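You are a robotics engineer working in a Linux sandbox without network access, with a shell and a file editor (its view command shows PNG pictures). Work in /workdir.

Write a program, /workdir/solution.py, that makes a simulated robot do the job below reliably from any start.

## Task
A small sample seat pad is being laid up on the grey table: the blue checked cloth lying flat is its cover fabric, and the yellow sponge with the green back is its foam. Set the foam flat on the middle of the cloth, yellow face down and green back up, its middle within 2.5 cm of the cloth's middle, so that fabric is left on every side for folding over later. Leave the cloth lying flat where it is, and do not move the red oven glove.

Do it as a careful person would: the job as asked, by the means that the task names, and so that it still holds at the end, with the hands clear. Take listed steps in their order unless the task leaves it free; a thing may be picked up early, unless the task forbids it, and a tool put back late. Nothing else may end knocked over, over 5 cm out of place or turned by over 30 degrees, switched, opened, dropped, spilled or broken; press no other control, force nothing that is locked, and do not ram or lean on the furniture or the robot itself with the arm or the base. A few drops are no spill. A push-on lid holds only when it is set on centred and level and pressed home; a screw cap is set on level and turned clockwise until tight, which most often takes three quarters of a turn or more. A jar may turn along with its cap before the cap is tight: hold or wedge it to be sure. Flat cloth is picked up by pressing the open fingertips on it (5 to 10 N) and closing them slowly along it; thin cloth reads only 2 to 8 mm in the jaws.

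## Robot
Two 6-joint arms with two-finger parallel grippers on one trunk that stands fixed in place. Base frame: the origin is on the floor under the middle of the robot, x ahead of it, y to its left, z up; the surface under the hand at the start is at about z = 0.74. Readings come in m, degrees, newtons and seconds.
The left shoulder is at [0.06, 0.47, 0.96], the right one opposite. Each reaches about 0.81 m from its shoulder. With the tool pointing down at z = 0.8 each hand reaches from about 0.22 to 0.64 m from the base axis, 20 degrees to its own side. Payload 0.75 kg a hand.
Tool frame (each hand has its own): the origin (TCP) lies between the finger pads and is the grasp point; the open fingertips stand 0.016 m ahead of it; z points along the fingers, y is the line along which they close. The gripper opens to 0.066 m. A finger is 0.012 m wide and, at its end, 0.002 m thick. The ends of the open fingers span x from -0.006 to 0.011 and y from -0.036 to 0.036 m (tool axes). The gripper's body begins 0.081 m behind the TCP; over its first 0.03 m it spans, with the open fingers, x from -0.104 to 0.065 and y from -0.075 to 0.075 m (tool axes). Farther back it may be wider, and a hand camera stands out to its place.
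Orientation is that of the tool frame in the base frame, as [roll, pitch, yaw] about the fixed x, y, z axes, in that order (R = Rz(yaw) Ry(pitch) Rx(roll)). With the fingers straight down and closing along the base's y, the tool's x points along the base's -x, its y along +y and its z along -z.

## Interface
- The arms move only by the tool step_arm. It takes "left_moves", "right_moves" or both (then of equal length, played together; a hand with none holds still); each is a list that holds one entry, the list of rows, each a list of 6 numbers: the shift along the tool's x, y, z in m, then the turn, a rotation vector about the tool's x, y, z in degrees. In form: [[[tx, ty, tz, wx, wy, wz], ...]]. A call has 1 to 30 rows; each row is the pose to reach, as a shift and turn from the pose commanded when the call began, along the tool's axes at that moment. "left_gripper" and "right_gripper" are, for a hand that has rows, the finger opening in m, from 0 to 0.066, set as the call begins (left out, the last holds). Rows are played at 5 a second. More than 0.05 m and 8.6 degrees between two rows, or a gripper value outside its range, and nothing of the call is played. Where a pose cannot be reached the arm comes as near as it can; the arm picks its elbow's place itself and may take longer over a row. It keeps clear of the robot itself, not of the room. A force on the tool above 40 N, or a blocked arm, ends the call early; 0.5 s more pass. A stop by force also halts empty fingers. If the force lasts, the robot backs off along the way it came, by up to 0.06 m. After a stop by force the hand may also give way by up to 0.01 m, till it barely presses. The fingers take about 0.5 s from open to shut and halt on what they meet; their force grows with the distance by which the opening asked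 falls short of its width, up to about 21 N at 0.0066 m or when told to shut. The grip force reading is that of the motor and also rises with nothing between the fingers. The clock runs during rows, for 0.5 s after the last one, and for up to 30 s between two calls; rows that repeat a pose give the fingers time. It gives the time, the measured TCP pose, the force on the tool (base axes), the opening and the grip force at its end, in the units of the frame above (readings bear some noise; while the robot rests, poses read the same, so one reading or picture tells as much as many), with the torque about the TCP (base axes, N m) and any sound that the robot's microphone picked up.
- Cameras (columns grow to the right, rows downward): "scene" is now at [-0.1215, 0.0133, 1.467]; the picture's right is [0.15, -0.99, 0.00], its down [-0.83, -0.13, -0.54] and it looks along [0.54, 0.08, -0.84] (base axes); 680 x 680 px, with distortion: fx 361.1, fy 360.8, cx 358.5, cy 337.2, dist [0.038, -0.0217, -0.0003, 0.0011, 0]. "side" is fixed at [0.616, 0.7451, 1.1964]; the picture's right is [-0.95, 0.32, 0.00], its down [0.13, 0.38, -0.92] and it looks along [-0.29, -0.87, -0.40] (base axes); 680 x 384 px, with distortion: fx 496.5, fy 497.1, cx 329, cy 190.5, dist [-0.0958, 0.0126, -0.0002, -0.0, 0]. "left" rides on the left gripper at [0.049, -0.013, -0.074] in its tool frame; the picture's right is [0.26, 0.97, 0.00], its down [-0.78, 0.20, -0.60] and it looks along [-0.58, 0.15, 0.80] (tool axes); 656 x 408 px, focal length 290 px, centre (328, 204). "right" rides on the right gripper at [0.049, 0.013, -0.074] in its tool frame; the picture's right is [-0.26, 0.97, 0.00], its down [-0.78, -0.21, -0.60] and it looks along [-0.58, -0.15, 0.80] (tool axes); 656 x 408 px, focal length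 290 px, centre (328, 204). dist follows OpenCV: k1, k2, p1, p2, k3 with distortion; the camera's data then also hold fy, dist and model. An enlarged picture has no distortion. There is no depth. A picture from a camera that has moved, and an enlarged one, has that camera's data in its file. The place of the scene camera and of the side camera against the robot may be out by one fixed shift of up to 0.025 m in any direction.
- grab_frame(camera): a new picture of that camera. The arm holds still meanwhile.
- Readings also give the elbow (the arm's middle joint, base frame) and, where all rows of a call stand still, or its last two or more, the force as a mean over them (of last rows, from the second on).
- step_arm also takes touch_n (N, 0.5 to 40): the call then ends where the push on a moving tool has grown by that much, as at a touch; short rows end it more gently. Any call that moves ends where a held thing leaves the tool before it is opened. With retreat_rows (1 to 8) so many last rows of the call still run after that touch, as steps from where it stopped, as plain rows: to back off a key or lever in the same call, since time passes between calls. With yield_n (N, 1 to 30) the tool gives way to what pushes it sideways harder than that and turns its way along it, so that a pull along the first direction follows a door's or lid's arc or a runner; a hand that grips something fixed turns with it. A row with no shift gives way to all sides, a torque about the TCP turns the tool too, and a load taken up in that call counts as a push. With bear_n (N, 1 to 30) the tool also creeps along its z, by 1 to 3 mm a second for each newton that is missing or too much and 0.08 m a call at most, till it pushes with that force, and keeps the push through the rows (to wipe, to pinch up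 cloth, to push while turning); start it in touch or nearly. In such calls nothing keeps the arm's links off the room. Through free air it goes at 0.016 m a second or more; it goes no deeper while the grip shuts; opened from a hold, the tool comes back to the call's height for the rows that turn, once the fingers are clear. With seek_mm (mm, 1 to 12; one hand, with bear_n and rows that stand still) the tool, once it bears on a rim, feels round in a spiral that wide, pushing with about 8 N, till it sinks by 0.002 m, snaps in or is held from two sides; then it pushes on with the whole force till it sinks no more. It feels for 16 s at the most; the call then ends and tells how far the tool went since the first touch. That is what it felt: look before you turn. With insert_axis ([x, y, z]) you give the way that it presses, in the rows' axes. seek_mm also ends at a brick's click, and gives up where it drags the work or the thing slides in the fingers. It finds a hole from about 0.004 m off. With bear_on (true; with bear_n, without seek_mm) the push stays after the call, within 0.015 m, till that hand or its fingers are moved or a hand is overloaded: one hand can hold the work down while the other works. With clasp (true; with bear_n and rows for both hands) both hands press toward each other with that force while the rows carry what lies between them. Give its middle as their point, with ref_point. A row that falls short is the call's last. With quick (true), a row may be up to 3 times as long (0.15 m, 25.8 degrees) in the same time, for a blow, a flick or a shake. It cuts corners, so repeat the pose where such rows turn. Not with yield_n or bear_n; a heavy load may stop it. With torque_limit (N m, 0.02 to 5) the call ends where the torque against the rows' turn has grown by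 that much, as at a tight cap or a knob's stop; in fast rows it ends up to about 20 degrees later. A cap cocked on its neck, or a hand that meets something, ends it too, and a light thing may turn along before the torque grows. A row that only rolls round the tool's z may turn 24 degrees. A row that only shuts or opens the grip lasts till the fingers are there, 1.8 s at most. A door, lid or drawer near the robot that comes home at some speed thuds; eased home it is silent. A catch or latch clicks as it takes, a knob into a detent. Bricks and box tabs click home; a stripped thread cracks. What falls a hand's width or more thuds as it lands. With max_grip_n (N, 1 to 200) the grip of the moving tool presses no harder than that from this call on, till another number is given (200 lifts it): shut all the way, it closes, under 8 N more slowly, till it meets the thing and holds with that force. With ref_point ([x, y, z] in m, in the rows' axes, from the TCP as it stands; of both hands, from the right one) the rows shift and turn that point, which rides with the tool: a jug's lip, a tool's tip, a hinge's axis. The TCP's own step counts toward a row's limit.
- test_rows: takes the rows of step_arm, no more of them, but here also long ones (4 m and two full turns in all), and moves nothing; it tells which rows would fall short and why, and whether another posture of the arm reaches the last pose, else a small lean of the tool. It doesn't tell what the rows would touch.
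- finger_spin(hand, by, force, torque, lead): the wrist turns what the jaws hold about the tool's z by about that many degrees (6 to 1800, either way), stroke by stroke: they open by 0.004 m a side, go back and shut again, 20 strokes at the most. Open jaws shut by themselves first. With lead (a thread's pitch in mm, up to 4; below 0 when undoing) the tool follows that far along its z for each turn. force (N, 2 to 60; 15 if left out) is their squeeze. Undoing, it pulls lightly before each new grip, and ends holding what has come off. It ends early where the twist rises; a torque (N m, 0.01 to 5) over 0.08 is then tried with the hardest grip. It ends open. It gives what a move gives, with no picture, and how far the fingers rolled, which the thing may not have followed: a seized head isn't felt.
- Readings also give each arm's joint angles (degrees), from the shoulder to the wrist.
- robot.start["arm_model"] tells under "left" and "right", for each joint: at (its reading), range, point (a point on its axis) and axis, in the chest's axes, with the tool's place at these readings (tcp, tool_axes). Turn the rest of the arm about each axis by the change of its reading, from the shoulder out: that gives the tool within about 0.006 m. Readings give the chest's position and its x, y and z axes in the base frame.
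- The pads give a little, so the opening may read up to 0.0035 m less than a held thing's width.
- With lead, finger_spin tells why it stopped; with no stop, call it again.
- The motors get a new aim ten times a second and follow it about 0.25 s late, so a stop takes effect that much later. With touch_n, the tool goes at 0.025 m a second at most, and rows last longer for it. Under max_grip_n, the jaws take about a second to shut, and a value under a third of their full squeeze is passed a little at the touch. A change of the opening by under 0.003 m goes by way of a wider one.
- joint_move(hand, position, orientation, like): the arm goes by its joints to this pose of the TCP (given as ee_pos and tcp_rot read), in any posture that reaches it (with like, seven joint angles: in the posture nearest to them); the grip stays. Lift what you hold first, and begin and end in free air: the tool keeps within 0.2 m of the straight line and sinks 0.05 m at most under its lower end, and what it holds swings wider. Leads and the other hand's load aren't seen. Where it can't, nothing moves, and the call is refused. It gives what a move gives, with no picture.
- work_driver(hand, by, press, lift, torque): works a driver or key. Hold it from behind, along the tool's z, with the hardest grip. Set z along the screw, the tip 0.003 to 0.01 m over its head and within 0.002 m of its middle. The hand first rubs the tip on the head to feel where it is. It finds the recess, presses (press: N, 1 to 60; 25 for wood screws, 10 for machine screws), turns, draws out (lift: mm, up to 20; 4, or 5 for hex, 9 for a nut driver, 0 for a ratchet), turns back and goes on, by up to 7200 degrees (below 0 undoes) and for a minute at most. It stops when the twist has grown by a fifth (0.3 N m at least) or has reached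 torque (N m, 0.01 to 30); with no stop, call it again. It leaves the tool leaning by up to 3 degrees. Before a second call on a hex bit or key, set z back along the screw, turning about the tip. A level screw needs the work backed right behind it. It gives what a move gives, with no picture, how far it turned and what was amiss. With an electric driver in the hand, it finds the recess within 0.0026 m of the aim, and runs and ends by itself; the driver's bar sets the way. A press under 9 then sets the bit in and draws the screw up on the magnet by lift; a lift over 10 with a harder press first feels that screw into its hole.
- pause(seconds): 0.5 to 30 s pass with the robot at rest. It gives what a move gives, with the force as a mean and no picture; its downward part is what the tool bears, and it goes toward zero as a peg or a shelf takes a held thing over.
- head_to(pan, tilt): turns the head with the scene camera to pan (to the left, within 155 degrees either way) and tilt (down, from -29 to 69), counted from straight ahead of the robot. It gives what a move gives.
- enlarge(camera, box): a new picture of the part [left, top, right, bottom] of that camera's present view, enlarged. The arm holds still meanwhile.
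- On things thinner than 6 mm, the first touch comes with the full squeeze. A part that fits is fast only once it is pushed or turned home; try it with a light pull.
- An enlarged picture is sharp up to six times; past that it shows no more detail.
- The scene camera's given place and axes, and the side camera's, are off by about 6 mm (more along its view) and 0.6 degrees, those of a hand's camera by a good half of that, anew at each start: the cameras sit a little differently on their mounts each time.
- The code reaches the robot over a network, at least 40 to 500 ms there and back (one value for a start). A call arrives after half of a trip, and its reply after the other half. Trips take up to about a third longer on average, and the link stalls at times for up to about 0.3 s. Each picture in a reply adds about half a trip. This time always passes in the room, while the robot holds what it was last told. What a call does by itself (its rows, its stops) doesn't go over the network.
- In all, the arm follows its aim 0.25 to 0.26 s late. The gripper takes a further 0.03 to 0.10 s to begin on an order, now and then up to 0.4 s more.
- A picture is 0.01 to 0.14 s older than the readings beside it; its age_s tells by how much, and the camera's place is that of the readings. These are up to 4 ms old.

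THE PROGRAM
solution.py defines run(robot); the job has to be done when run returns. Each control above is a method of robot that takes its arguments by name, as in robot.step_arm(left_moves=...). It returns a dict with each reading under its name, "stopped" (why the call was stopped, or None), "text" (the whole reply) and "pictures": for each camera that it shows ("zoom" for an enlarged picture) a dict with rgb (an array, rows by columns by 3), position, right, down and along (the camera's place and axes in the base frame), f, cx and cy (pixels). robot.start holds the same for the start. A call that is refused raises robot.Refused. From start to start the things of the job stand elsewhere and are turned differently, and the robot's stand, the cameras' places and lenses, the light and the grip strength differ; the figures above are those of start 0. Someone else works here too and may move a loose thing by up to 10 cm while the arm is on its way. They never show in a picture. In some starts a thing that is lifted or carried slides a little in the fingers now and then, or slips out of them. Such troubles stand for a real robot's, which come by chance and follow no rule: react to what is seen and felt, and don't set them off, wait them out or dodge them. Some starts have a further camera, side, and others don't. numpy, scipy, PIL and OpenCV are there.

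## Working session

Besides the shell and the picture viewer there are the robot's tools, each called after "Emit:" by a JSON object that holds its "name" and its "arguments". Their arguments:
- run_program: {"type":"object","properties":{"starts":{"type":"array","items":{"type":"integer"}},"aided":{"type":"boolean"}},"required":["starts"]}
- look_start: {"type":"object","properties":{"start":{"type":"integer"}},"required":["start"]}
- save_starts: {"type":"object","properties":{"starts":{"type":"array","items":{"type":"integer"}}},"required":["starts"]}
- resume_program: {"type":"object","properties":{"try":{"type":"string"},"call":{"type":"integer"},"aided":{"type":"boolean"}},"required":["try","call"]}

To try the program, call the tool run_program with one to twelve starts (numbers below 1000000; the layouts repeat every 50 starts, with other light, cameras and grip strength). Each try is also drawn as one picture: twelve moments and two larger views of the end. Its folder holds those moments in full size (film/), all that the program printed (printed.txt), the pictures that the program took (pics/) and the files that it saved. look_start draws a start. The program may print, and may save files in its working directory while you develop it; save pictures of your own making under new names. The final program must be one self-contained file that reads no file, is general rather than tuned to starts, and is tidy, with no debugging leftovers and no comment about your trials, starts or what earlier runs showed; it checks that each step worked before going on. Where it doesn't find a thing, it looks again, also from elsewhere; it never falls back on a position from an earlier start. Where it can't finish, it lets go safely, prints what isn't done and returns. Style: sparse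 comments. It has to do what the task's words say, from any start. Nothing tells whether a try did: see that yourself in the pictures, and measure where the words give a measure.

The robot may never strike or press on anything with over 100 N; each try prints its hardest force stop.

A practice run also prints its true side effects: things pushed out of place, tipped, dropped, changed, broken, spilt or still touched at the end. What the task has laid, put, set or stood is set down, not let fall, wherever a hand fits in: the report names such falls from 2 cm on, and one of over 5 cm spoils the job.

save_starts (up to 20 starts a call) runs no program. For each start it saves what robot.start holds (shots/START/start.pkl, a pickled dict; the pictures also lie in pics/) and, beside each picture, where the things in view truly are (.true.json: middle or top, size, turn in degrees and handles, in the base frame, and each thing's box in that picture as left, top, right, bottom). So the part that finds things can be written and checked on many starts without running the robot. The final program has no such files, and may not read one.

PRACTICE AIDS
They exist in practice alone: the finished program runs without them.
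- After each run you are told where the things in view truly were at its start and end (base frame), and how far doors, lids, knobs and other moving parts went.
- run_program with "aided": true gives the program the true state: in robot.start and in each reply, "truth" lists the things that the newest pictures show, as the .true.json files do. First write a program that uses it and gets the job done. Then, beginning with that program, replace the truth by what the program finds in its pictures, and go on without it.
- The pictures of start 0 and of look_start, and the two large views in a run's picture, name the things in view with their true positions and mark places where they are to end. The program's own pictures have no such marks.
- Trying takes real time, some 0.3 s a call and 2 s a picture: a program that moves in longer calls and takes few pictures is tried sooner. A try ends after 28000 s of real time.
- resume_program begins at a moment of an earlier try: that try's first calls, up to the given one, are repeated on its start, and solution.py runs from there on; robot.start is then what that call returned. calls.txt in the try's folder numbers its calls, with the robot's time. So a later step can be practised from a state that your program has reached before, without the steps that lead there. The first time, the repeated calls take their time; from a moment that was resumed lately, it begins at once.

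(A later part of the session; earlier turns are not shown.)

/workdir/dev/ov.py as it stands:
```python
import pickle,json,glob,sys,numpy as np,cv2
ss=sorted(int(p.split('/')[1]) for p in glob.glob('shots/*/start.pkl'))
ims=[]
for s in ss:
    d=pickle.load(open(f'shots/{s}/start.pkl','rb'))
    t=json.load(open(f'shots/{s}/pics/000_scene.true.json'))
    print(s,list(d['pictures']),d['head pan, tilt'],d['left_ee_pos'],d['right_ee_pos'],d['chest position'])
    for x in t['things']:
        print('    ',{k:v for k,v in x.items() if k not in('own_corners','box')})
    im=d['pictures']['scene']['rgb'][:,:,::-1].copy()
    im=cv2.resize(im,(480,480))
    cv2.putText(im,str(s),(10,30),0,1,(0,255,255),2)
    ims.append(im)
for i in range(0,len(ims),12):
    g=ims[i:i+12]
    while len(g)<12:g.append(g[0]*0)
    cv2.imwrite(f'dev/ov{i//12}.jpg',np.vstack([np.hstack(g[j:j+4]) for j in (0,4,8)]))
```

```bash
cd /workdir && python3 dev/ov.py > dev/ov.txt; sed -n '/^40 /,$p' dev/ov.txt | cut -c1-230
```

```text
40 ['scene', 'right', 'left', 'side'] [-17.8, 62.1] [0.4457, 0.3083, 0.9434] [0.3463, -0.0704, 0.9698] [-0.0, 0.0001, 0.96]
     {'name': 'sponge', 'centre': [0.358, 0.214, 0.756], 'corners': [[0.328, 0.259, 0.743], [0.328, 0.169, 0.743], [0.388, 0.169, 0.743], [0.388, 0.259, 0.769]], 'top_z': 0.772}
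     {'name': 'staff table', 'top': [0.43, -0.175, 0.74], 'size': [1.0, 0.56], 'yaw': 90.0}
     {'name': 'tea towel', 'centre': [0.372, -0.1, 0.743], 'corners': [[0.207, 0.017, 0.741], [0.209, -0.211, 0.741], [0.539, -0.213, 0.741], [0.529, 0.015, 0.755]], 'top_z': 0.766, 'lies_open': 0.26}
     {'name': 'oven glove', 'centre': [0.568, 0.113, 0.754], 'size': [0.292, 0.18, 0.028], 'yaw': 90.0, 'tilt': 0, 'foot_top_z': [0.74, 0.768]}
41 ['scene', 'right', 'left', 'side'] [9.2, 60.4] [0.3362, 0.1115, 1.0003] [0.3836, -0.1666, 0.9434] [0.0001, -0.0, 0.9599]
     {'name': 'sponge', 'centre': [0.369, 0.13, 0.756], 'corners': [[0.339, 0.175, 0.743], [0.339, 0.085, 0.743], [0.399, 0.085, 0.743], [0.399, 0.175, 0.769]], 'top_z': 0.772}
     {'name': 'staff table', 'top': [0.53, -0.275, 0.74], 'size': [1.0, 0.56], 'yaw': 90.0}
     {'name': 'tea towel', 'centre': [0.47, -0.202, 0.743], 'corners': [[0.304, -0.084, 0.741], [0.306, -0.312, 0.742], [0.637, -0.316, 0.741], [0.632, -0.085, 0.741]], 'top_z': 0.756, 'lies_open': 0.26}
     {'name': 'oven glove', 'centre': [0.668, 0.11, 0.754], 'size': [0.292, 0.18, 0.028], 'yaw': 90.0, 'tilt': 0, 'foot_top_z': [0.74, 0.768]}
42 ['scene', 'right', 'left', 'side'] [17.7, 61.3] [0.3917, 0.1467, 0.9648] [0.4152, -0.2926, 0.9443] [0.0, -0.0, 0.9601]
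     {'name': 'sponge', 'centre': [0.429, 0.043, 0.756], 'corners': [[0.399, 0.088, 0.743], [0.399, -0.002, 0.743], [0.459, -0.002, 0.743], [0.459, 0.088, 0.769]], 'top_z': 0.772}
     {'name': 'staff table', 'top': [0.43, -0.225, 0.74], 'size': [1.0, 0.56], 'yaw': 90.0}
     {'name': 'tea towel', 'centre': [0.371, -0.151, 0.743], 'corners': [[0.205, -0.034, 0.741], [0.208, -0.262, 0.741], [0.539, -0.263, 0.741], [0.529, -0.035, 0.749]], 'top_z': 0.765, 'lies_open': 0.26}
     {'name': 'oven glove', 'centre': [0.568, 0.032, 0.754], 'size': [0.292, 0.18, 0.028], 'yaw': 90.0, 'tilt': 0, 'foot_top_z': [0.74, 0.768]}
43 ['scene', 'right', 'left', 'side'] [4.8, 48.3] [0.3897, 0.1505, 0.9773] [0.366, -0.2024, 1.0273] [-0.0, 0.0, 0.9599]
     {'name': 'sponge', 'centre': [0.33, 0.169, 0.756], 'corners': [[0.3, 0.214, 0.743], [0.3, 0.124, 0.743], [0.36, 0.124, 0.743], [0.36, 0.214, 0.769]], 'top_z': 0.772}
     {'name': 'staff table', 'top': [0.53, -0.275, 0.74], 'size': [1.0, 0.56], 'yaw': 90.0}
     {'name': 'tea towel', 'centre': [0.47, -0.202, 0.743], 'corners': [[0.304, -0.084, 0.741], [0.306, -0.312, 0.742], [0.637, -0.316, 0.741], [0.632, -0.085, 0.741]], 'top_z': 0.756, 'lies_open': 0.26}
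     {'name': 'oven glove', 'centre': [0.618, 0.079, 0.754], 'size': [0.292, 0.18, 0.028], 'yaw': 90.0, 'tilt': 0, 'foot_top_z': [0.74, 0.768]}
44 ['scene', 'right', 'left', 'side'] [3.8, 62.9] [0.3367, 0.1083, 0.9958] [0.4143, -0.2639, 0.9986] [0.0001, -0.0001, 0.96]
     {'name': 'sponge', 'centre': [0.333, 0.033, 0.756], 'corners': [[0.303, 0.078, 0.743], [0.303, -0.012, 0.743], [0.363, -0.012, 0.743], [0.363, 0.078, 0.769]], 'top_z': 0.772}
     {'name': 'staff table', 'top': [0.58, -0.225, 0.74], 'size': [1.0, 0.56], 'yaw': 90.0}
     {'name': 'tea towel', 'centre': [0.52, -0.152, 0.743], 'corners': [[0.354, -0.034, 0.741], [0.356, -0.262, 0.742], [0.687, -0.266, 0.741], [0.682, -0.035, 0.741]], 'top_z': 0.756, 'lies_open': 0.26}
     {'name': 'oven glove', 'centre': [0.638, 0.129, 0.754], 'size': [0.292, 0.18, 0.028], 'yaw': 90.0, 'tilt': 0, 'foot_top_z': [0.74, 0.768]}
45 ['scene', 'right', 'left', 'side'] [8.3, 58.9] [0.3421, 0.0919, 0.9917] [0.3572, -0.2172, 1.0526] [0.0, 0.0, 0.9599]
     {'name': 'sponge', 'centre': [0.467, 0.079, 0.756], 'corners': [[0.437, 0.124, 0.743], [0.437, 0.034, 0.743], [0.497, 0.034, 0.743], [0.497, 0.124, 0.769]], 'top_z': 0.772}
     {'name': 'staff table', 'top': [0.43, -0.225, 0.74], 'size': [1.0, 0.56], 'yaw': 90.0}
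     {'name': 'tea towel', 'centre': [0.37, -0.152, 0.743], 'corners': [[0.204, -0.034, 0.741], [0.206, -0.262, 0.742], [0.537, -0.266, 0.741], [0.532, -0.035, 0.741]], 'top_z': 0.756, 'lies_open': 0.26}
     {'name': 'oven glove', 'centre': [0.605, 0.129, 0.754], 'size': [0.292, 0.18, 0.028], 'yaw': 90.0, 'tilt': 0, 'foot_top_z': [0.74, 0.768]}
46 ['scene', 'right', 'left', 'side'] [-17.9, 57.6] [0.3449, 0.0789, 0.9726] [0.3591, -0.215, 1.0337] [-0.0001, -0.0001, 0.96]
     {'name': 'sponge', 'centre': [0.395, -0.017, 0.756], 'corners': [[0.365, 0.028, 0.743], [0.365, -0.062, 0.769], [0.425, -0.062, 0.769], [0.425, 0.028, 0.757]], 'top_z': 0.772}
     {'name': 'staff table', 'top': [0.48, -0.175, 0.74], 'size': [1.0, 0.56], 'yaw': 90.0}
     {'name': 'tea towel', 'centre': [0.419, -0.099, 0.751], 'corners': [[0.271, 0.023, 0.741], [0.256, -0.205, 0.742], [0.585, -0.206, 0.741], [0.552, 0.005, 0.785]], 'top_z': 0.785, 'lies_open': 0.24}
     {'name': 'oven glove', 'centre': [0.618, 0.007, 0.754], 'size': [0.292, 0.18, 0.028], 'yaw': 90.0, 'tilt': 0, 'foot_top_z': [0.74, 0.768]}
47 ['scene', 'right', 'left', 'side'] [-17.3, 65.4] [0.3768, 0.1804, 0.9661] [0.3794, -0.1755, 0.9907] [0.0, -0.0001, 0.96]
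     {'name': 'sponge', 'centre': [0.313, 0.087, 0.756], 'corners': [[0.283, 0.132, 0.743], [0.283, 0.042, 0.743], [0.343, 0.042, 0.743], [0.343, 0.132, 0.769]], 'top_z': 0.772}
     {'name': 'staff table', 'top': [0.48, -0.175, 0.74], 'size': [1.0, 0.56], 'yaw': 90.0}
     {'name': 'tea towel', 'centre': [0.421, -0.101, 0.745], 'corners': [[0.257, 0.017, 0.741], [0.258, -0.211, 0.742], [0.588, -0.212, 0.741], [0.571, 0.01, 0.78]], 'top_z': 0.784, 'lies_open': 0.25}
     {'name': 'oven glove', 'centre': [0.618, 0.022, 0.754], 'size': [0.292, 0.18, 0.028], 'yaw': 90.0, 'tilt': 0, 'foot_top_z': [0.74, 0.768]}
48 ['scene', 'right', 'left', 'side'] [-16.1, 58.9] [0.3141, 0.164, 1.0514] [0.32, -0.1512, 1.0305] [0.0001, 0.0, 0.96]
     {'name': 'sponge', 'centre': [0.404, 0.128, 0.756], 'corners': [[0.374, 0.173, 0.743], [0.374, 0.083, 0.743], [0.434, 0.083, 0.743], [0.434, 0.173, 0.769]], 'top_z': 0.772}
     {'name': 'staff table', 'top': [0.43, -0.175, 0.74], 'size': [1.0, 0.56], 'yaw': 90.0}
     {'name': 'tea towel', 'centre': [0.37, -0.102, 0.743], 'corners': [[0.204, 0.016, 0.741], [0.206, -0.212, 0.742], [0.537, -0.216, 0.741], [0.532, 0.016, 0.741]], 'top_z': 0.756, 'lies_open': 0.26}
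     {'name': 'oven glove', 'centre': [0.568, 0.225, 0.754], 'size': [0.292, 0.18, 0.028], 'yaw': 90.0, 'tilt': 0, 'foot_top_z': [0.74, 0.768]}
49 ['scene', 'right', 'left', 'side'] [10.9, 51.5] [0.3514, 0.0404, 0.9677] [0.4777, -0.3639, 0.9774] [0.0, -0.0001, 0.9601]
     {'name': 'sponge', 'centre': [0.332, -0.008, 0.758], 'corners': [[0.303, 0.038, 0.748], [0.303, -0.053, 0.759], [0.361, -0.053, 0.756], [0.362, 0.038, 0.747]], 'top_z': 0.776}
     {'name': 'staff table', 'top': [0.48, -0.225, 0.74], 'size': [1.0, 0.56], 'yaw': 90.0}
     {'name': 'tea towel', 'centre': [0.417, -0.148, 0.746], 'corners': [[0.26, -0.03, 0.757], [0.252, -0.256, 0.742], [0.583, -0.263, 0.741], [0.578, -0.032, 0.741]], 'top_z': 0.777, 'lies_open': 0.26}
     {'name': 'oven glove', 'centre': [0.56, 0.129, 0.754], 'size': [0.292, 0.18, 0.028], 'yaw': 90.0, 'tilt': 0, 'foot_top_z': [0.74, 0.768]}
52 ['scene', 'right', 'left', 'side'] [-10.2, 50.1] [0.4039, 0.1069, 0.9527] [0.3873, -0.1565, 0.9498] [-0.0, -0.0, 0.9598]
     {'name': 'sponge', 'centre': [0.298, 0.003, 0.756], 'corners': [[0.268, 0.048, 0.743], [0.268, -0.042, 0.743], [0.328, -0.042, 0.769], [0.328, 0.048, 0.769]], 'top_z': 0.772}
     {'name': 'staff table', 'top': [0.48, -0.125, 0.74], 'size': [1.0, 0.56], 'yaw': 90.0}
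     {'name': 'tea towel', 'centre': [0.418, -0.051, 0.751], 'corners': [[0.259, 0.063, 0.773], [0.254, -0.155, 0.741], [0.585, -0.16, 0.741], [0.559, 0.053, 0.784]], 'top_z': 0.785, 'lies_open': 0.25}
     {'name': 'oven glove', 'centre': [0.618, 0.064, 0.754], 'size': [0.292, 0.18, 0.028], 'yaw': 90.0, 'tilt': 0, 'foot_top_z': [0.74, 0.768]}
60 ['scene', 'right', 'left', 'side'] [-18.8, 68.8] [0.3313, 0.125, 1.0041] [0.4066, -0.2304, 1.029] [-0.0001, -0.0002, 0.9599]
     {'name': 'sponge', 'centre': [0.404, -0.01, 0.756], 'corners': [[0.374, 0.035, 0.743], [0.374, -0.055, 0.768], [0.434, -0.055, 0.769], [0.434, 0.035, 0.743]], 'top_z': 0.772}
     {'name': 'staff table', 'top': [0.43, -0.175, 0.74], 'size': [1.0, 0.56], 'yaw': 90.0}
     {'name': 'tea towel', 'centre': [0.371, -0.099, 0.749], 'corners': [[0.213, 0.021, 0.741], [0.208, -0.207, 0.742], [0.538, -0.208, 0.741], [0.519, 0.013, 0.747]], 'top_z': 0.781, 'lies_open': 0.25}
     {'name': 'oven glove', 'centre': [0.568, 0.059, 0.754], 'size': [0.292, 0.18, 0.028], 'yaw': 90.0, 'tilt': 0, 'foot_top_z': [0.74, 0.768]}
68 ['scene', 'right', 'left', 'side'] [-16.4, 52.7] [0.3491, 0.0576, 0.9698] [0.3907, -0.4005, 1.017] [-0.0, -0.0001, 0.9599]
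     {'name': 'staff table', 'top': [0.48, -0.175, 0.74], 'size': [1.0, 0.56], 'yaw': 90.0}
     {'name': 'tea towel', 'centre': [0.416, -0.103, 0.753], 'corners': [[0.253, 0.007, 0.741], [0.268, -0.21, 0.757], [0.58, -0.214, 0.741], [0.56, -0.001, 0.788]], 'top_z': 0.789, 'lies_open': 0.24}
     {'name': 'oven glove', 'centre': [0.618, -0.003, 0.754], 'size': [0.292, 0.18, 0.028], 'yaw': 90.0, 'tilt': 0, 'foot_top_z': [0.74, 0.768]}
75 ['scene', 'right', 'left', 'side'] [3.6, 68.8] [0.2893, 0.4198, 0.9749] [0.2893, 0.0043, 0.9479] [0.0001, 0.0, 0.96]
     {'name': 'staff table', 'top': [0.428, 0.18, 0.74], 'size': [1.0, 0.56], 'yaw': 135.0}
     {'name': 'oven glove', 'centre': [0.356, 0.448, 0.754], 'size': [0.292, 0.18, 0.028], 'yaw': 135.0, 'tilt': 0, 'foot_top_z': [0.74, 0.768]}
     {'name': 'tea towel', 'centre': [0.332, 0.192, 0.752], 'corners': [[0.14, 0.171, 0.741], [0.292, 0.002, 0.742], [0.526, 0.23, 0.741], [0.36, 0.381, 0.741]], 'top_z': 0.779, 'lies_open': 0.25}
78 ['scene', 'right', 'left', 'side'] [-20.3, 62.9] [0.3406, 0.0969, 1.0009] [0.3219, -0.1463, 1.0042] [0.0002, -0.0, 0.9601]
     {'name': 'sponge', 'centre': [0.446, 0.0, 0.756], 'corners': [[0.416, 0.045, 0.743], [0.416, -0.045, 0.768], [0.476, -0.045, 0.769], [0.476, 0.045, 0.743]], 'top_z': 0.772}
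     {'name': 'staff table', 'top': [0.48, -0.175, 0.74], 'size': [1.0, 0.56], 'yaw': 90.0}
     {'name': 'tea towel', 'centre': [0.421, -0.099, 0.749], 'corners': [[0.263, 0.022, 0.741], [0.257, -0.206, 0.742], [0.588, -0.209, 0.741], [0.568, 0.012, 0.752]], 'top_z': 0.781, 'lies_open': 0.25}
     {'name': 'oven glove', 'centre': [0.618, 0.057, 0.754], 'size': [0.292, 0.18, 0.028], 'yaw': 90.0, 'tilt': 0, 'foot_top_z': [0.74, 0.768]}
82 ['scene', 'right', 'left', 'side'] [-13.2, 61.1] [0.3441, 0.0842, 1.0261] [0.3156, -0.1606, 1.0308] [0.0001, -0.0, 0.96]
     {'name': 'staff table', 'top': [0.48, -0.125, 0.74], 'size': [1.0, 0.56], 'yaw': 90.0}
     {'name': 'tea towel', 'centre': [0.415, -0.052, 0.755], 'corners': [[0.253, 0.055, 0.752], [0.257, -0.152, 0.741], [0.58, -0.161, 0.742], [0.557, 0.052, 0.788]], 'top_z': 0.79, 'lies_open': 0.24}
     {'name': 'oven glove', 'centre': [0.618, 0.042, 0.754], 'size': [0.292, 0.18, 0.028], 'yaw': 90.0, 'tilt': 0, 'foot_top_z': [0.74, 0.768]}
102 ['scene', 'right', 'left', 'side'] [-11.5, 65.6] [0.3897, 0.1508, 0.9757] [0.3815, -0.1703, 0.9549] [-0.0, -0.0001, 0.9599]
     {'name': 'sponge', 'centre': [0.298, 0.003, 0.756], 'corners': [[0.268, 0.048, 0.743], [0.268, -0.042, 0.743], [0.328, -0.042, 0.769], [0.328, 0.048, 0.769]], 'top_z': 0.772}
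     {'name': 'staff table', 'top': [0.48, -0.125, 0.74], 'size': [1.0, 0.56], 'yaw': 90.0}
     {'name': 'tea towel', 'centre': [0.418, -0.051, 0.751], 'corners': [[0.259, 0.063, 0.773], [0.254, -0.155, 0.741], [0.585, -0.16, 0.741], [0.559, 0.053, 0.784]], 'top_z': 0.785, 'lies_open': 0.25}
     {'name': 'oven glove', 'centre': [0.618, 0.064, 0.754], 'size': [0.292, 0.18, 0.028], 'yaw': 90.0, 'tilt': 0, 'foot_top_z': [0.74, 0.768]}
118 ['scene', 'right', 'left', 'side'] [-16.7, 66.6] [0.3541, 0.0016, 0.9867] [0.3846, -0.3213, 1.046] [-0.0, 0.0, 0.9599]
     {'name': 'staff table', 'top': [0.48, -0.175, 0.74], 'size': [1.0, 0.56], 'yaw': 90.0}
     {'name': 'tea towel', 'centre': [0.416, -0.103, 0.753], 'corners': [[0.253, 0.007, 0.741], [0.268, -0.21, 0.757], [0.58, -0.214, 0.741], [0.56, -0.001, 0.788]], 'top_z': 0.789, 'lies_open': 0.24}
     {'name': 'oven glove', 'centre': [0.618, -0.003, 0.754], 'size': [0.292, 0.18, 0.028], 'yaw': 90.0, 'tilt': 0, 'foot_top_z': [0.74, 0.768]}
125 ['scene', 'right', 'left', 'side'] [13.2, 59.8] [0.3619, 0.4223, 1.0204] [0.288, 0.0304, 0.969] [0.0001, 0.0001, 0.96]
     {'name': 'staff table', 'top': [0.428, 0.18, 0.74], 'size': [1.0, 0.56], 'yaw': 135.0}
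     {'name': 'oven glove', 'centre': [0.356, 0.448, 0.754], 'size': [0.292, 0.18, 0.028], 'yaw': 135.0, 'tilt': 0, 'foot_top_z': [0.74, 0.768]}
     {'name': 'tea towel', 'centre': [0.332, 0.192, 0.752], 'corners': [[0.14, 0.171, 0.741], [0.292, 0.002, 0.742], [0.526, 0.23, 0.741], [0.36, 0.381, 0.741]], 'top_z': 0.779, 'lies_open': 0.25}
132 ['scene', 'right', 'left', 'side'] [-10.7, 63.1] [0.4043, 0.1063, 0.9496] [0.3932, -0.2321, 0.9595] [-0.0, 0.0, 0.9599]
     {'name': 'staff table', 'top': [0.48, -0.125, 0.74], 'size': [1.0, 0.56], 'yaw': 90.0}
     {'name': 'tea towel', 'centre': [0.415, -0.052, 0.755], 'corners': [[0.253, 0.055, 0.752], [0.257, -0.152, 0.741], [0.58, -0.161, 0.742], [0.557, 0.052, 0.788]], 'top_z': 0.79, 'lies_open': 0.24}
     {'name': 'oven glove', 'centre': [0.618, 0.042, 0.754], 'size': [0.292, 0.18, 0.028], 'yaw': 90.0, 'tilt': 0, 'foot_top_z': [0.74, 0.768]}
```

View /workdir/dev/ov3.jpg

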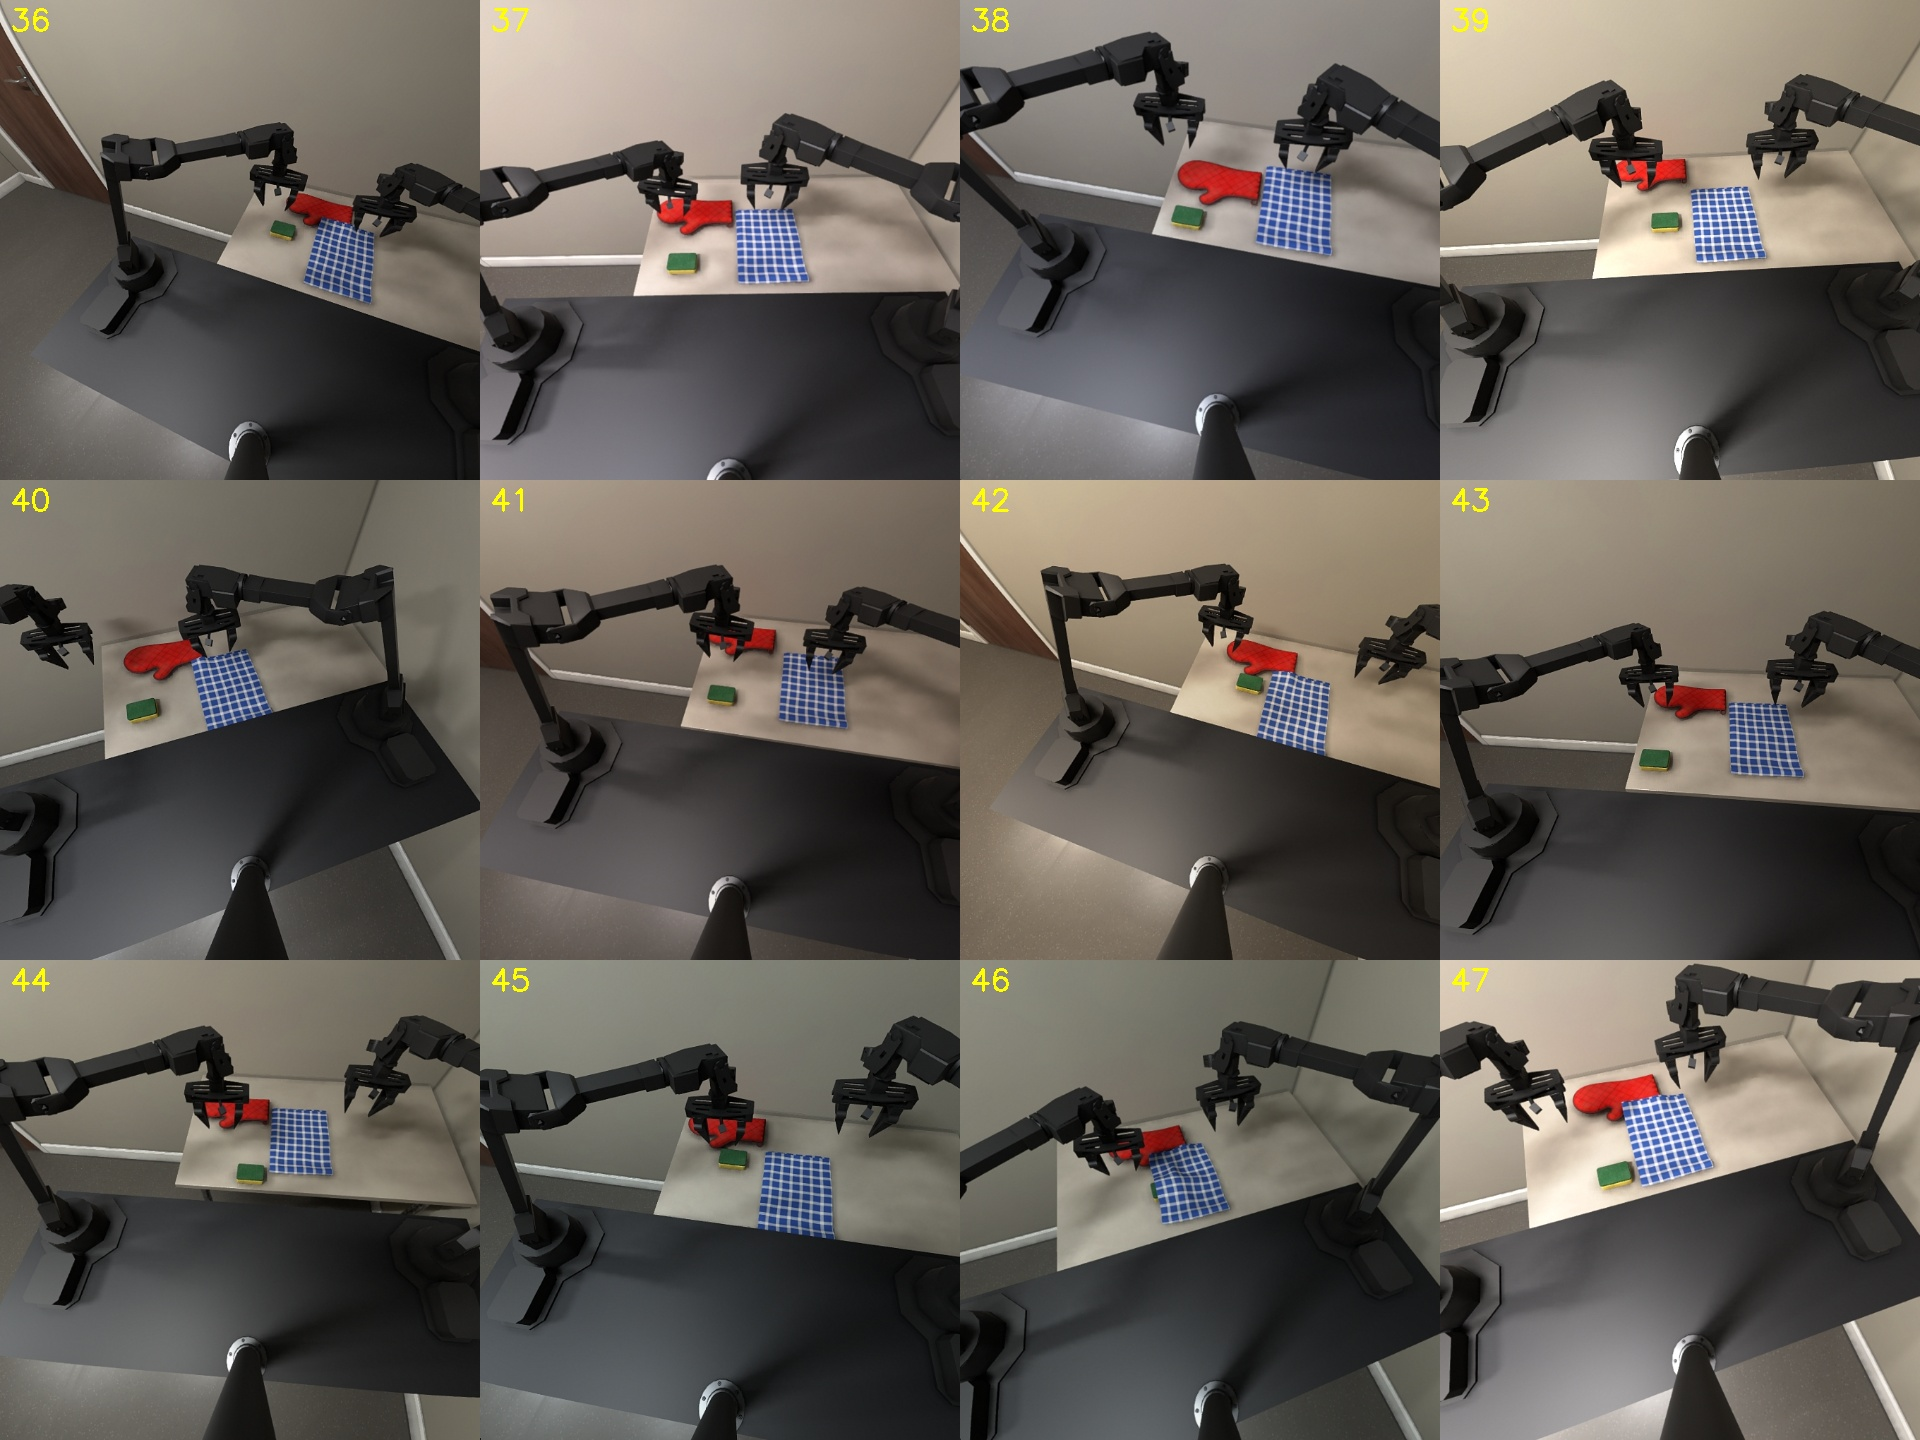

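Emit:
{"name": "look_start", "arguments": {"start": 18}}

```text
time_s: 0.0
left_ee_pos: [0.3534, 0.0169, 0.9752]
left_tcp_rot: [179.3, -0.5, 179.9]
left_ft_force: [0.9, -2.8, 0.7]
left_moment: [0.05, 0.09, 0.01]
left_gripper_width: 0.0659
left_gripper_force: 0.0
left_joint angles: [57.1, 41.8, 0.0, 42.2, 0.0, 96.8, 57.0]
left_elbow: [0.1915, 0.2677, 1.1449]
right_ee_pos: [0.4079, -0.4141, 0.9606]
right_tcp_rot: [-179.8, -0.4, -179.8]
right_ft_force: [-1.1, -0.3, -0.6]
right_moment: [0.0, 0.0, 0.01]
right_gripper_width: 0.0657
right_gripper_force: 0.0
right_joint angles: [9.2, 2.1, 0.0, 106.9, -0.1, 71.6, 9.0]
right_elbow: [0.1295, -0.4607, 1.2587]
chest position: [-0.0001, 0.0001, 0.9601]
chest axes: [[1.0, 0.0, 0.0], [0.0, 1.0, 0.0], [0.0, 0.0, 1.0]]
head pan, tilt: [-16.3, 66.5]
pictures: runs/004_start18/pics/000_scene.png, runs/004_start18/pics/000_right.png, runs/004_start18/pics/000_left.png, runs/004_start18/pics/000_side.png
```

```bash
cd /workdir && cat > dev/hard.py <<'E'
import pickle,json,glob,sys,numpy as np,cv2
ss=[int(a) for a in sys.argv[1:]]
rows=[]
for s in ss:
    d=pickle.load(open(f'shots/{s}/start.pkl','rb'))
    r=[]
    for c in ['scene','side']:
        t=json.load(open(f'shots/{s}/pics/000_{c}.true.json'))
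        b=[x for x in t['things'] if x['name']=='tea towel'][0]['box']
        cx,cy=(b[0]+b[2])/2,(b[1]+b[3])/2;w=max(b[2]-b[0],b[3]-b[1])*1.4
        k=400/w
        M=np.array([[k,0,200-k*cx],[0,k,200-k*cy]])
        r.append(cv2.warpAffine(d['pictures'][c]['rgb'][:,:,::-1],M,(400,400),flags=cv2.INTER_CUBIC))
    for c in ['left','right']:
        r.append(cv2.resize(d['pictures'][c]['rgb'][:,:,::-1],(600,400)))
    for c in d['pictures']:
        t=json.load(open(f'shots/{s}/pics/000_{c}.true.json'))
        print(s,c,[x['centre'] for x in t['things'] if x['name']=='sponge'],d['pictures'][c]['position'])
    im=np.hstack(r);cv2.putText(im,str(s),(10,30),0,1,(0,255,255),2);rows.append(im)
cv2.imwrite('dev/hard.jpg',np.vstack(rows))
E
python3 dev/hard.py 18 25 32 2
```

```text
18 scene [] [-0.1389 -0.0199  1.4541]
18 right [] [ 0.3598 -0.401   1.0346]
18 left [] [0.3055 0.0035 1.0496]
18 side [] [0.3975 0.8222 1.2294]
25 scene [] [-0.1404  0.0084  1.4514]
25 right [] [0.2388 0.047  0.9944]
25 left [] [0.2593 0.3787 1.0904]
25 side [] [-0.5166  0.533   1.2328]
32 scene [] [-0.1286 -0.0209  1.462 ]
32 right [] [ 0.3708 -0.2174  1.0761]
32 left [] [0.2994 0.0537 1.0528]
32 side [] [0.2355 0.8208 1.3093]
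2 scene [[0.298, 0.003, 0.756]] [-0.1336 -0.0139  1.4567]
2 right [[0.298, 0.003, 0.756]] [ 0.3342 -0.156   1.0463]
2 left [[0.298, 0.003, 0.756]] [0.2857 0.1059 1.0987]
2 side [[0.298, 0.003, 0.756]] [0.6298 0.8386 1.268 ]
```

View /workdir/dev/hard.jpg

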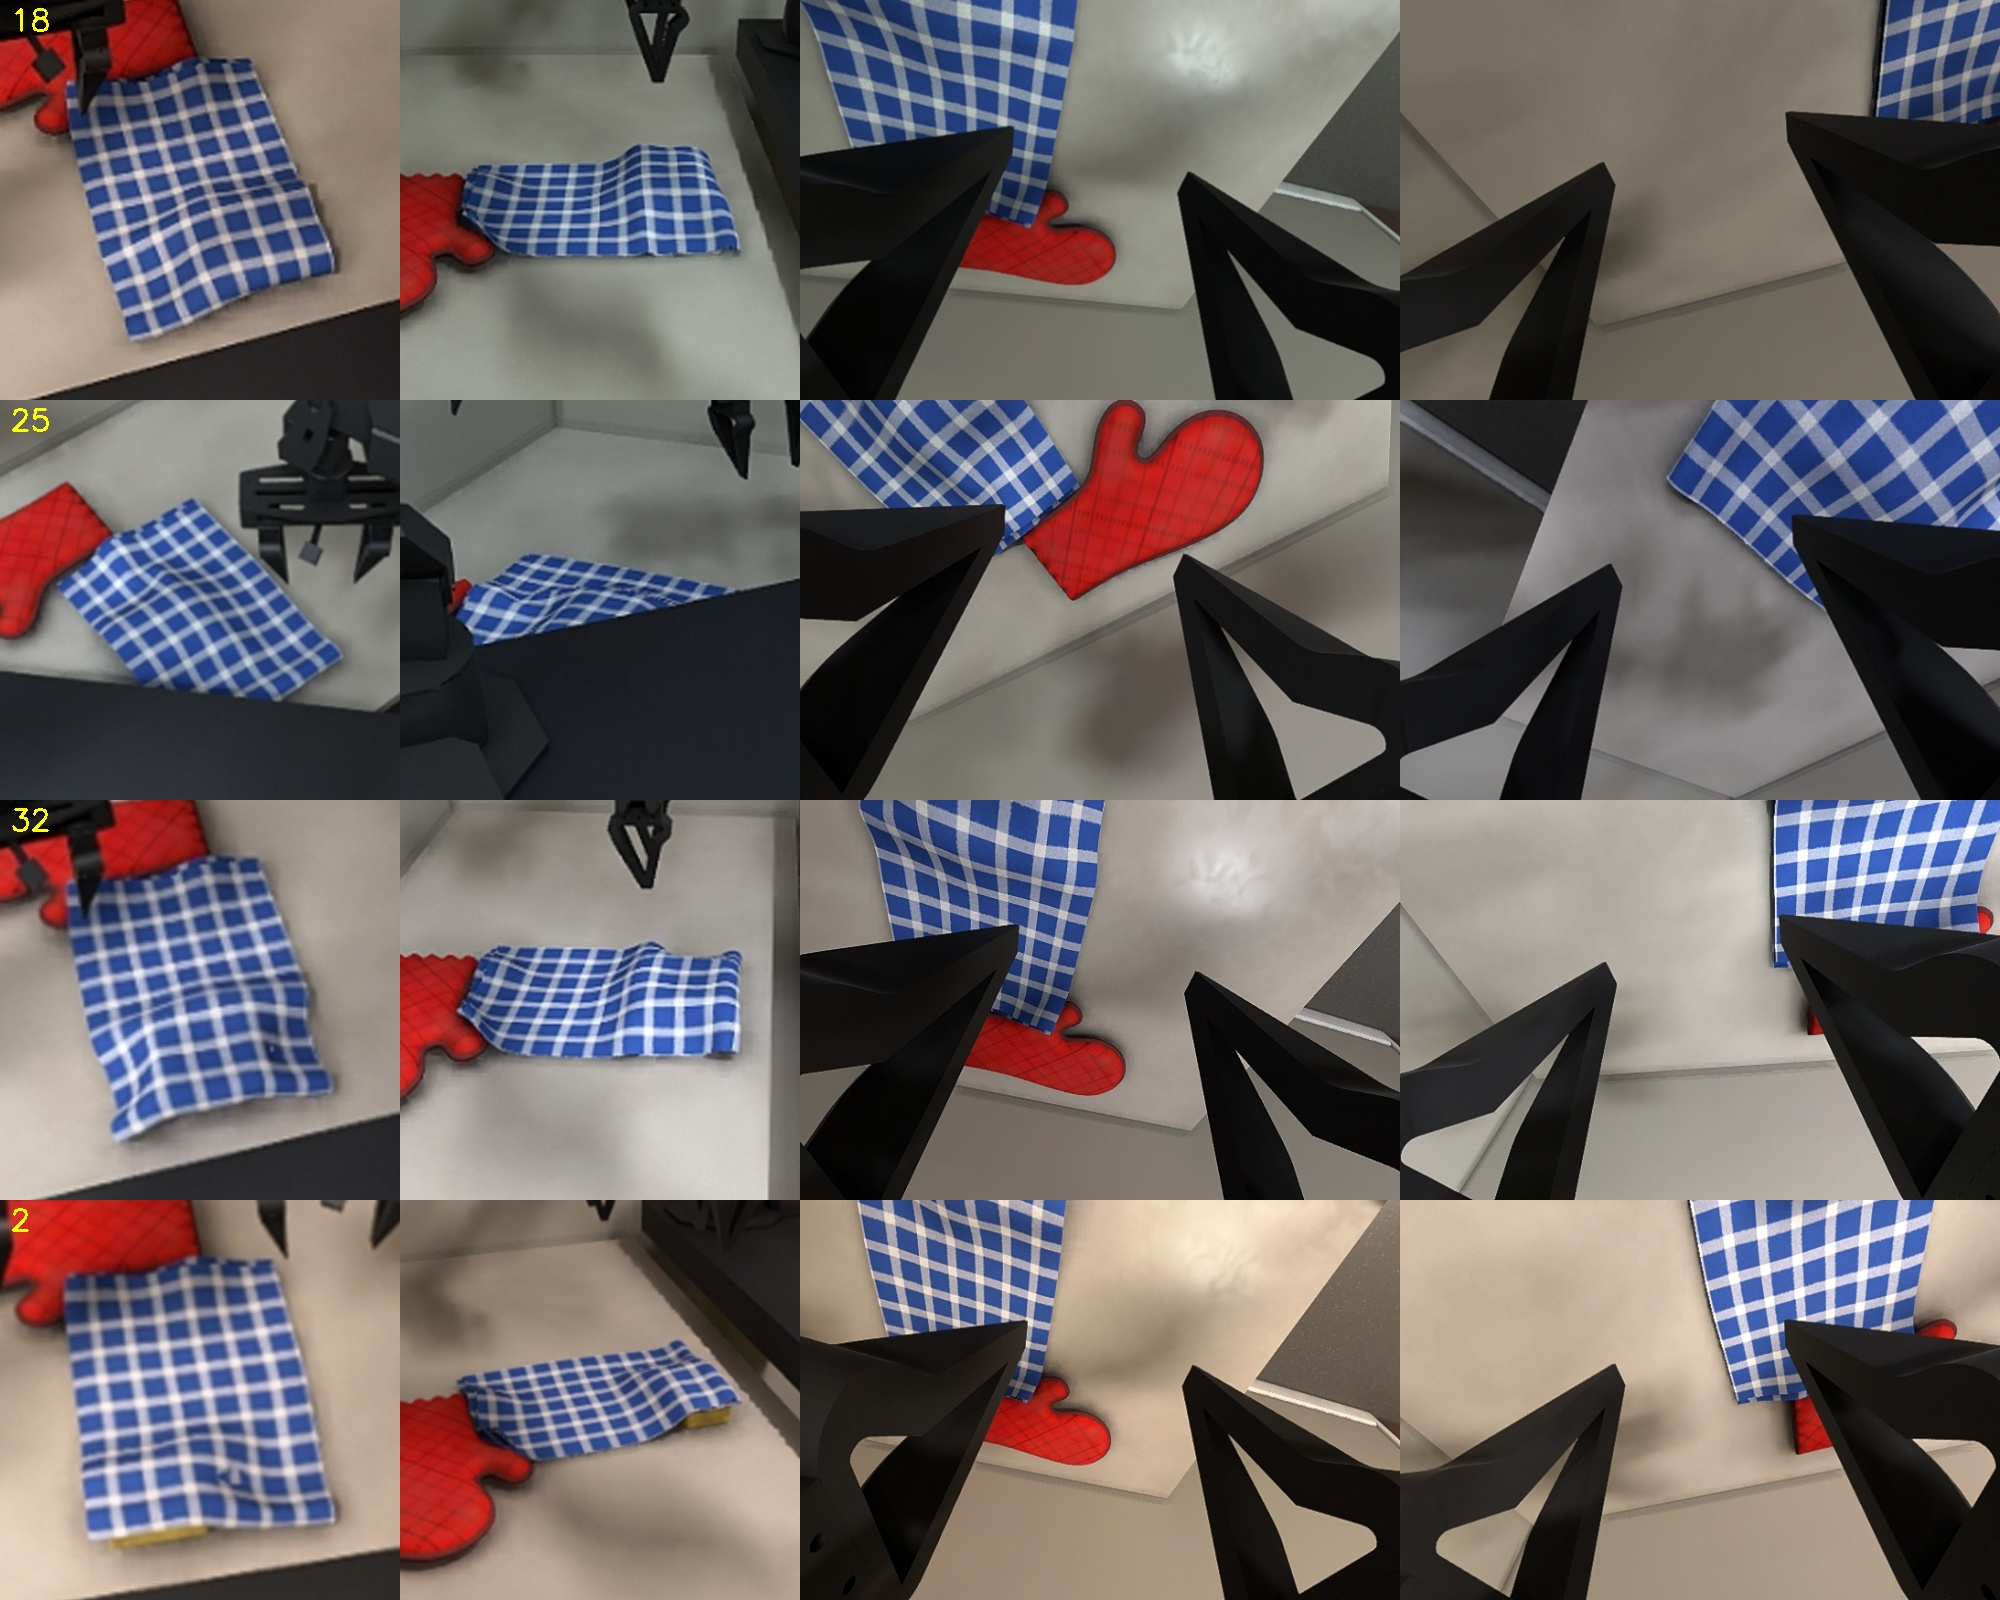

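View /workdir/runs/004_start18/pics/000_scene.png

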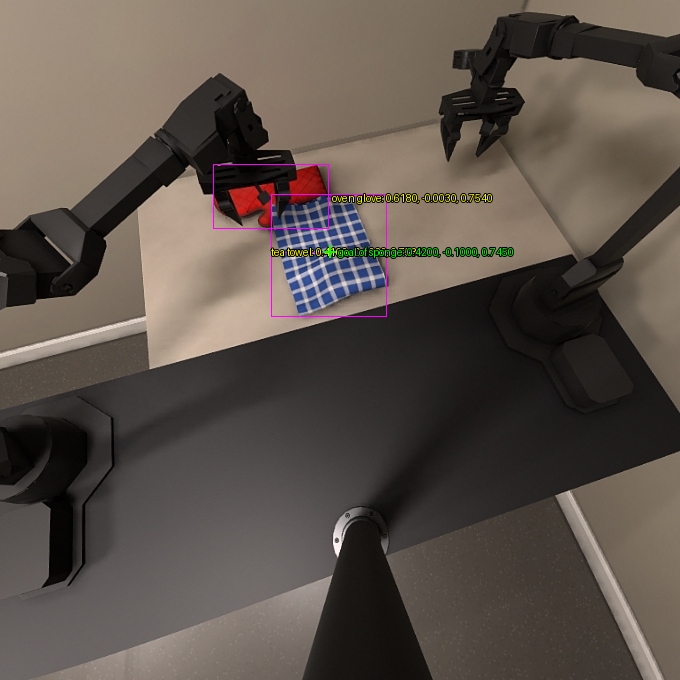

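```bash
cd /workdir && cat > dev/cal.py <<'E'
import pickle,json,glob,sys,numpy as np,cv2
from scipy.spatial.transform import Rotation as Rot
np.set_printoptions(precision=4,suppress=True,linewidth=200)
ss=sorted(int(p.split('/')[1]) for p in glob.glob('shots/*/start.pkl'))
def back(p,uv,z):
    K=np.array([[p['f'],0,p['cx']],[0,p.get('fy',p['f']),p['cy']],[0,0,1]])
    n=cv2.undistortPoints(np.asarray(uv,float).reshape(-1,1,2),K,np.array(p.get('dist',[0]*5),float)).reshape(-1,2)
    d=n[:,:1]*p['right']+n[:,1:]*p['down']+p['along']
    return p['position']+d*((z-p['position'][2])/d[:,2:])
E=[]
for s in ss:
    d=pickle.load(open(f'shots/{s}/start.pkl','rb'))
    t=json.load(open(f'shots/{s}/pics/000_scene.true.json'))
    if s<6:
      for h in ['left','right']:
        R=Rot.from_euler('xyz',d[h+'_tcp_rot'],degrees=True).as_matrix();p=d['pictures'][h]
        print(h,R.T@(p['position']-d[h+'_ee_pos']),R.T@p['along'],p['f'],p['rgb'].shape,d['pictures']['scene']['f'],d['pictures']['scene']['model'])
    sp=[x for x in t['things'] if x['name']=='sponge']
    if not sp: continue
    p=d['pictures']['scene'];hsv=cv2.cvtColor(p['rgb'],cv2.COLOR_RGB2HSV)
    m=(hsv[...,0]>40)&(hsv[...,0]<90)&(hsv[...,1]>80)&(hsv[...,2]>35)
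    n,l,st,_=cv2.connectedComponentsWithStats(m.astype('uint8'))
    if n<2: continue
    v,u=np.nonzero(l==1+st[1:,4].argmax())
    P=back(p,np.c_[u,v],.77)
    r=cv2.minAreaRect((P[:,:2]*1000).astype('float32'))
    if max(r[1])>85: E.append(np.array(r[0])-1000*np.array(sp[0]['centre'][:2]));print(s,E[-1].round(1),np.round(r[1],1))
print(np.mean(E,0),np.std(E,0))
E
python3 dev/cal.py
```

```text
left [ 0.0489 -0.0126 -0.0743] [-0.5778  0.1522  0.8019] 290.4 (408, 656, 3) 361.1 radial
right [ 0.0483  0.0128 -0.0732] [-0.577  -0.1538  0.8021] 290.4 (408, 656, 3) 361.1 radial
0 [-3.7 -9.6] [93.5 62.9]
left [ 0.0467 -0.0121 -0.0721] [-0.5761  0.1536  0.8029] 290.4 (408, 656, 3) 309.8 radial
right [ 0.0489  0.013  -0.0737] [-0.577  -0.1518  0.8025] 290.4 (408, 656, 3) 309.8 radial
1 [-26.3  -7.6] [91.6 63.8]
left [ 0.0484 -0.0129 -0.0744] [-0.5752  0.1536  0.8034] 290.4 (408, 656, 3) 339.6 radial
right [ 0.0486  0.0129 -0.0735] [-0.5752 -0.1528  0.8036] 290.4 (408, 656, 3) 339.6 radial
left [ 0.0481 -0.0129 -0.0746] [-0.5763  0.1529  0.8028] 290.4 (408, 656, 3) 350.3 radial
right [ 0.0483  0.0127 -0.0735] [-0.5756 -0.153   0.8032] 290.4 (408, 656, 3) 350.3 radial
3 [ 0.1 -4.5] [62.6 90.1]
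left [ 0.0481 -0.013  -0.0744] [-0.5777  0.1531  0.8018] 290.4 (408, 656, 3) 324.2 radial
right [ 0.0486  0.0132 -0.0733] [-0.5775 -0.153   0.8019] 290.4 (408, 656, 3) 324.2 radial
4 [-18.2   4. ] [92.6 63.7]
left [ 0.0488 -0.0128 -0.0744] [-0.5772  0.1529  0.8023] 290.4 (408, 656, 3) 345.8 radial
right [ 0.0485  0.0129 -0.0733] [-0.5768 -0.1528  0.8025] 290.4 (408, 656, 3) 345.8 radial
5 [-5.5 -1.6] [92.8 62.1]
9 [-14.4   6.3] [92.1 61.5]
11 [-13.7  -0.1] [90.5 60.8]
12 [-7.6 -9.2] [93.1 62.3]
13 [  0.4 -14.4] [90.4 61.3]
14 [ 4.  -1.1] [56.6 92.4]
15 [  8.2 -12.2] [61.  91.6]
16 [-15.6  -2.3] [61.4 89.5]
17 [-16.4  -3.6] [63.9 92. ]
19 [-12.4 -16.5] [90.5 60.7]
20 [-23.9  -0.7] [60.9 90.4]
21 [ 6.3 -9.5] [63.  92.4]
22 [-18.9   7.9] [61.8 92.8]
23 [ 7.1 -1.2] [61.4 93.5]
24 [-13.4   5.5] [91.3 61.2]
26 [ 1.1 -9.2] [63.9 93.3]
27 [-5.7  7.7] [91.5 61.2]
29 [  1.2 -14.1] [91.5 62.8]
30 [-4.6  3. ] [92.6 62.3]
31 [-8.  11.7] [61.7 92.2]
33 [ -6.6 -19.4] [92.1 61.9]
34 [-9.6 -5. ] [92.3 64.7]
35 [-9.4  1.9] [61.7 90.5]
36 [-3.2 11.1] [91.8 62.6]
37 [5.7 3.5] [91.7 60.4]
38 [-20.4 -13.2] [60.1 89.6]
39 [ 9.  -6.7] [64.2 93. ]
40 [ 7.  -3.6] [63.8 93.3]
41 [-13.7   3.4] [60.8 91.4]
42 [-0.8 11.2] [65.7 92.9]
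43 [7.6 3.3] [64.  93.1]
44 [-10.   10.7] [93.1 61.8]
45 [-12.   17.4] [93.6 65.8]
47 [-3.6 -1.7] [62.8 92.9]
48 [-10.7  10.8] [90.2 61.5]
[-6.4262 -1.2269] [9.3558 8.821 ]
```

```bash
cd /workdir && cat > dev/xlib.py <<'E'
import pickle, time
import numpy as np, cv2
from scipy.spatial.transform import Rotation as Rot
np.set_printoptions(precision=4, suppress=True, linewidth=200)

def tool_axes(azim, tilt=0.0, roll=0.0):
    """tool x azimuth (deg); tilt>0: fingers swing toward the tool +x azimuth (camera on top)"""
    return (Rot.from_euler('z', azim, degrees=True) * Rot.from_euler('x', 180, degrees=True)
            * Rot.from_euler('y', tilt, degrees=True) * Rot.from_euler('x', roll, degrees=True)).as_matrix()

class X:
    def __init__(s, robot):
        s.r = robot; s.s = dict(robot.start); s.n = 0; s.truth = {}
        s.up(robot.start)
    def up(s, rep):
        s.s.update({k: v for k, v in rep.items()})
        t = rep.get('truth')
        if t:
            for x in (t['things'] if isinstance(t, dict) else t): s.truth[x['name']] = x
        return rep
    def pose(s, h):
        return np.array(s.s[h + '_ee_pos']), Rot.from_euler('xyz', s.s[h + '_tcp_rot'], degrees=True).as_matrix()
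    def rows(s, h, p, R=None, step=0.03, turn=7, n=None):
        p0, R0 = s.pose(h)
        d = R0.T @ (np.asarray(p) - p0)
        w = np.zeros(3) if R is None else Rot.from_matrix(R0.T @ R).as_rotvec(degrees=True)
        n = n or int(max(1, np.ceil(np.linalg.norm(d) / step), np.ceil(np.linalg.norm(w) / turn)))
        n = min(n, 29)
        return [list(map(float, np.r_[d, w] * min(i + 1, n) / n)) for i in range(n + 1)]
    def show(s, h, tag=''):
        q = s.s
        print(f"[{q['time_s']:.1f}] {tag} {h} p{q[h+'_ee_pos']} r{q[h+'_tcp_rot']} F{q[h+'_ft_force']} w{q[h+'_gripper_width']} g{q[h+'_gripper_force']} stop={q['stopped']}")
    def go(s, h, p, R=None, grip=None, step=0.03, tag='', **kw):
        a = {h + '_moves': [s.rows(h, p, R, step)]}
        if grip is not None: a[h + '_gripper'] = grip
        rep = s.up(s.r.step_arm(**a, **kw)); s.show(h, tag + ' ->' + str(np.round(p, 4)))
        return rep
    def by(s, h, d, **kw):
        return s.go(h, s.pose(h)[0] + d, **kw)
    def grip(s, h, w, n=5, **kw):
        rep = s.up(s.r.step_arm(**{h + '_moves': [[[0] * 6] * n], h + '_gripper': w}, **kw)); s.show(h, 'grip')
        return rep
    def snap(s, cam, box=None):
        rep = s.up(s.r.enlarge(camera=cam, box=box) if box else s.r.grab_frame(camera=cam))
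        s.n += 1
        pickle.dump(dict(s.s), open(f'snap{s.n:02d}_{cam}.pkl', 'wb'))
        return rep
    def tell(s):
        for k in ('sponge', 'tea towel'):
            if k in s.truth: print('    ', k, {a: b for a, b in s.truth[k].items() if a not in ('name', 'box')})
E
cat > dev/e1.py <<'E'
def run(robot):
    x = X(robot)
    print(type(robot.start['truth']))
    c = np.array(x.truth['sponge']['centre'])
    R = tool_axes(90)
    rep = x.go('left', c + [0, 0, .15], R)
    print(rep['text'], list(rep['pictures']), list(rep))
    x.go('left', c + [0, 0, .15], R); rep = x.snap('left'); print(rep['text'], list(rep))
    x.go('left', c + [0, 0, .08], R); x.snap('left')
    x.go('left', c + [0, 0, .045], R)
    x.go('left', c + [0, 0, .045], R); x.snap('left')
    rep = x.snap('side', [300, 180, 430, 310]); print(rep['text'], {k: (v if k != 'rgb' else v.shape) for k, v in rep['pictures']['zoom'].items()})
    x.snap('scene', [320, 280, 450, 410])
    x.go('left', c + [0, 0, .008], R, step=.004); x.snap('left'); x.snap('side', [300, 180, 430, 310]); x.tell()
    x.grip('left', .045); x.snap('left'); x.snap('side', [300, 180, 430, 310]); x.tell()
    x.by('left', [0, 0, .03], step=.01); x.snap('left'); x.snap('side', [300, 180, 430, 310]); x.tell()
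    print(robot.test_rows(left_moves=[[x.rows('left', [.37, -.152, .79])[-1]]]))
E
cat dev/xlib.py dev/e1.py > solution.py
```

```text
(no output)
```

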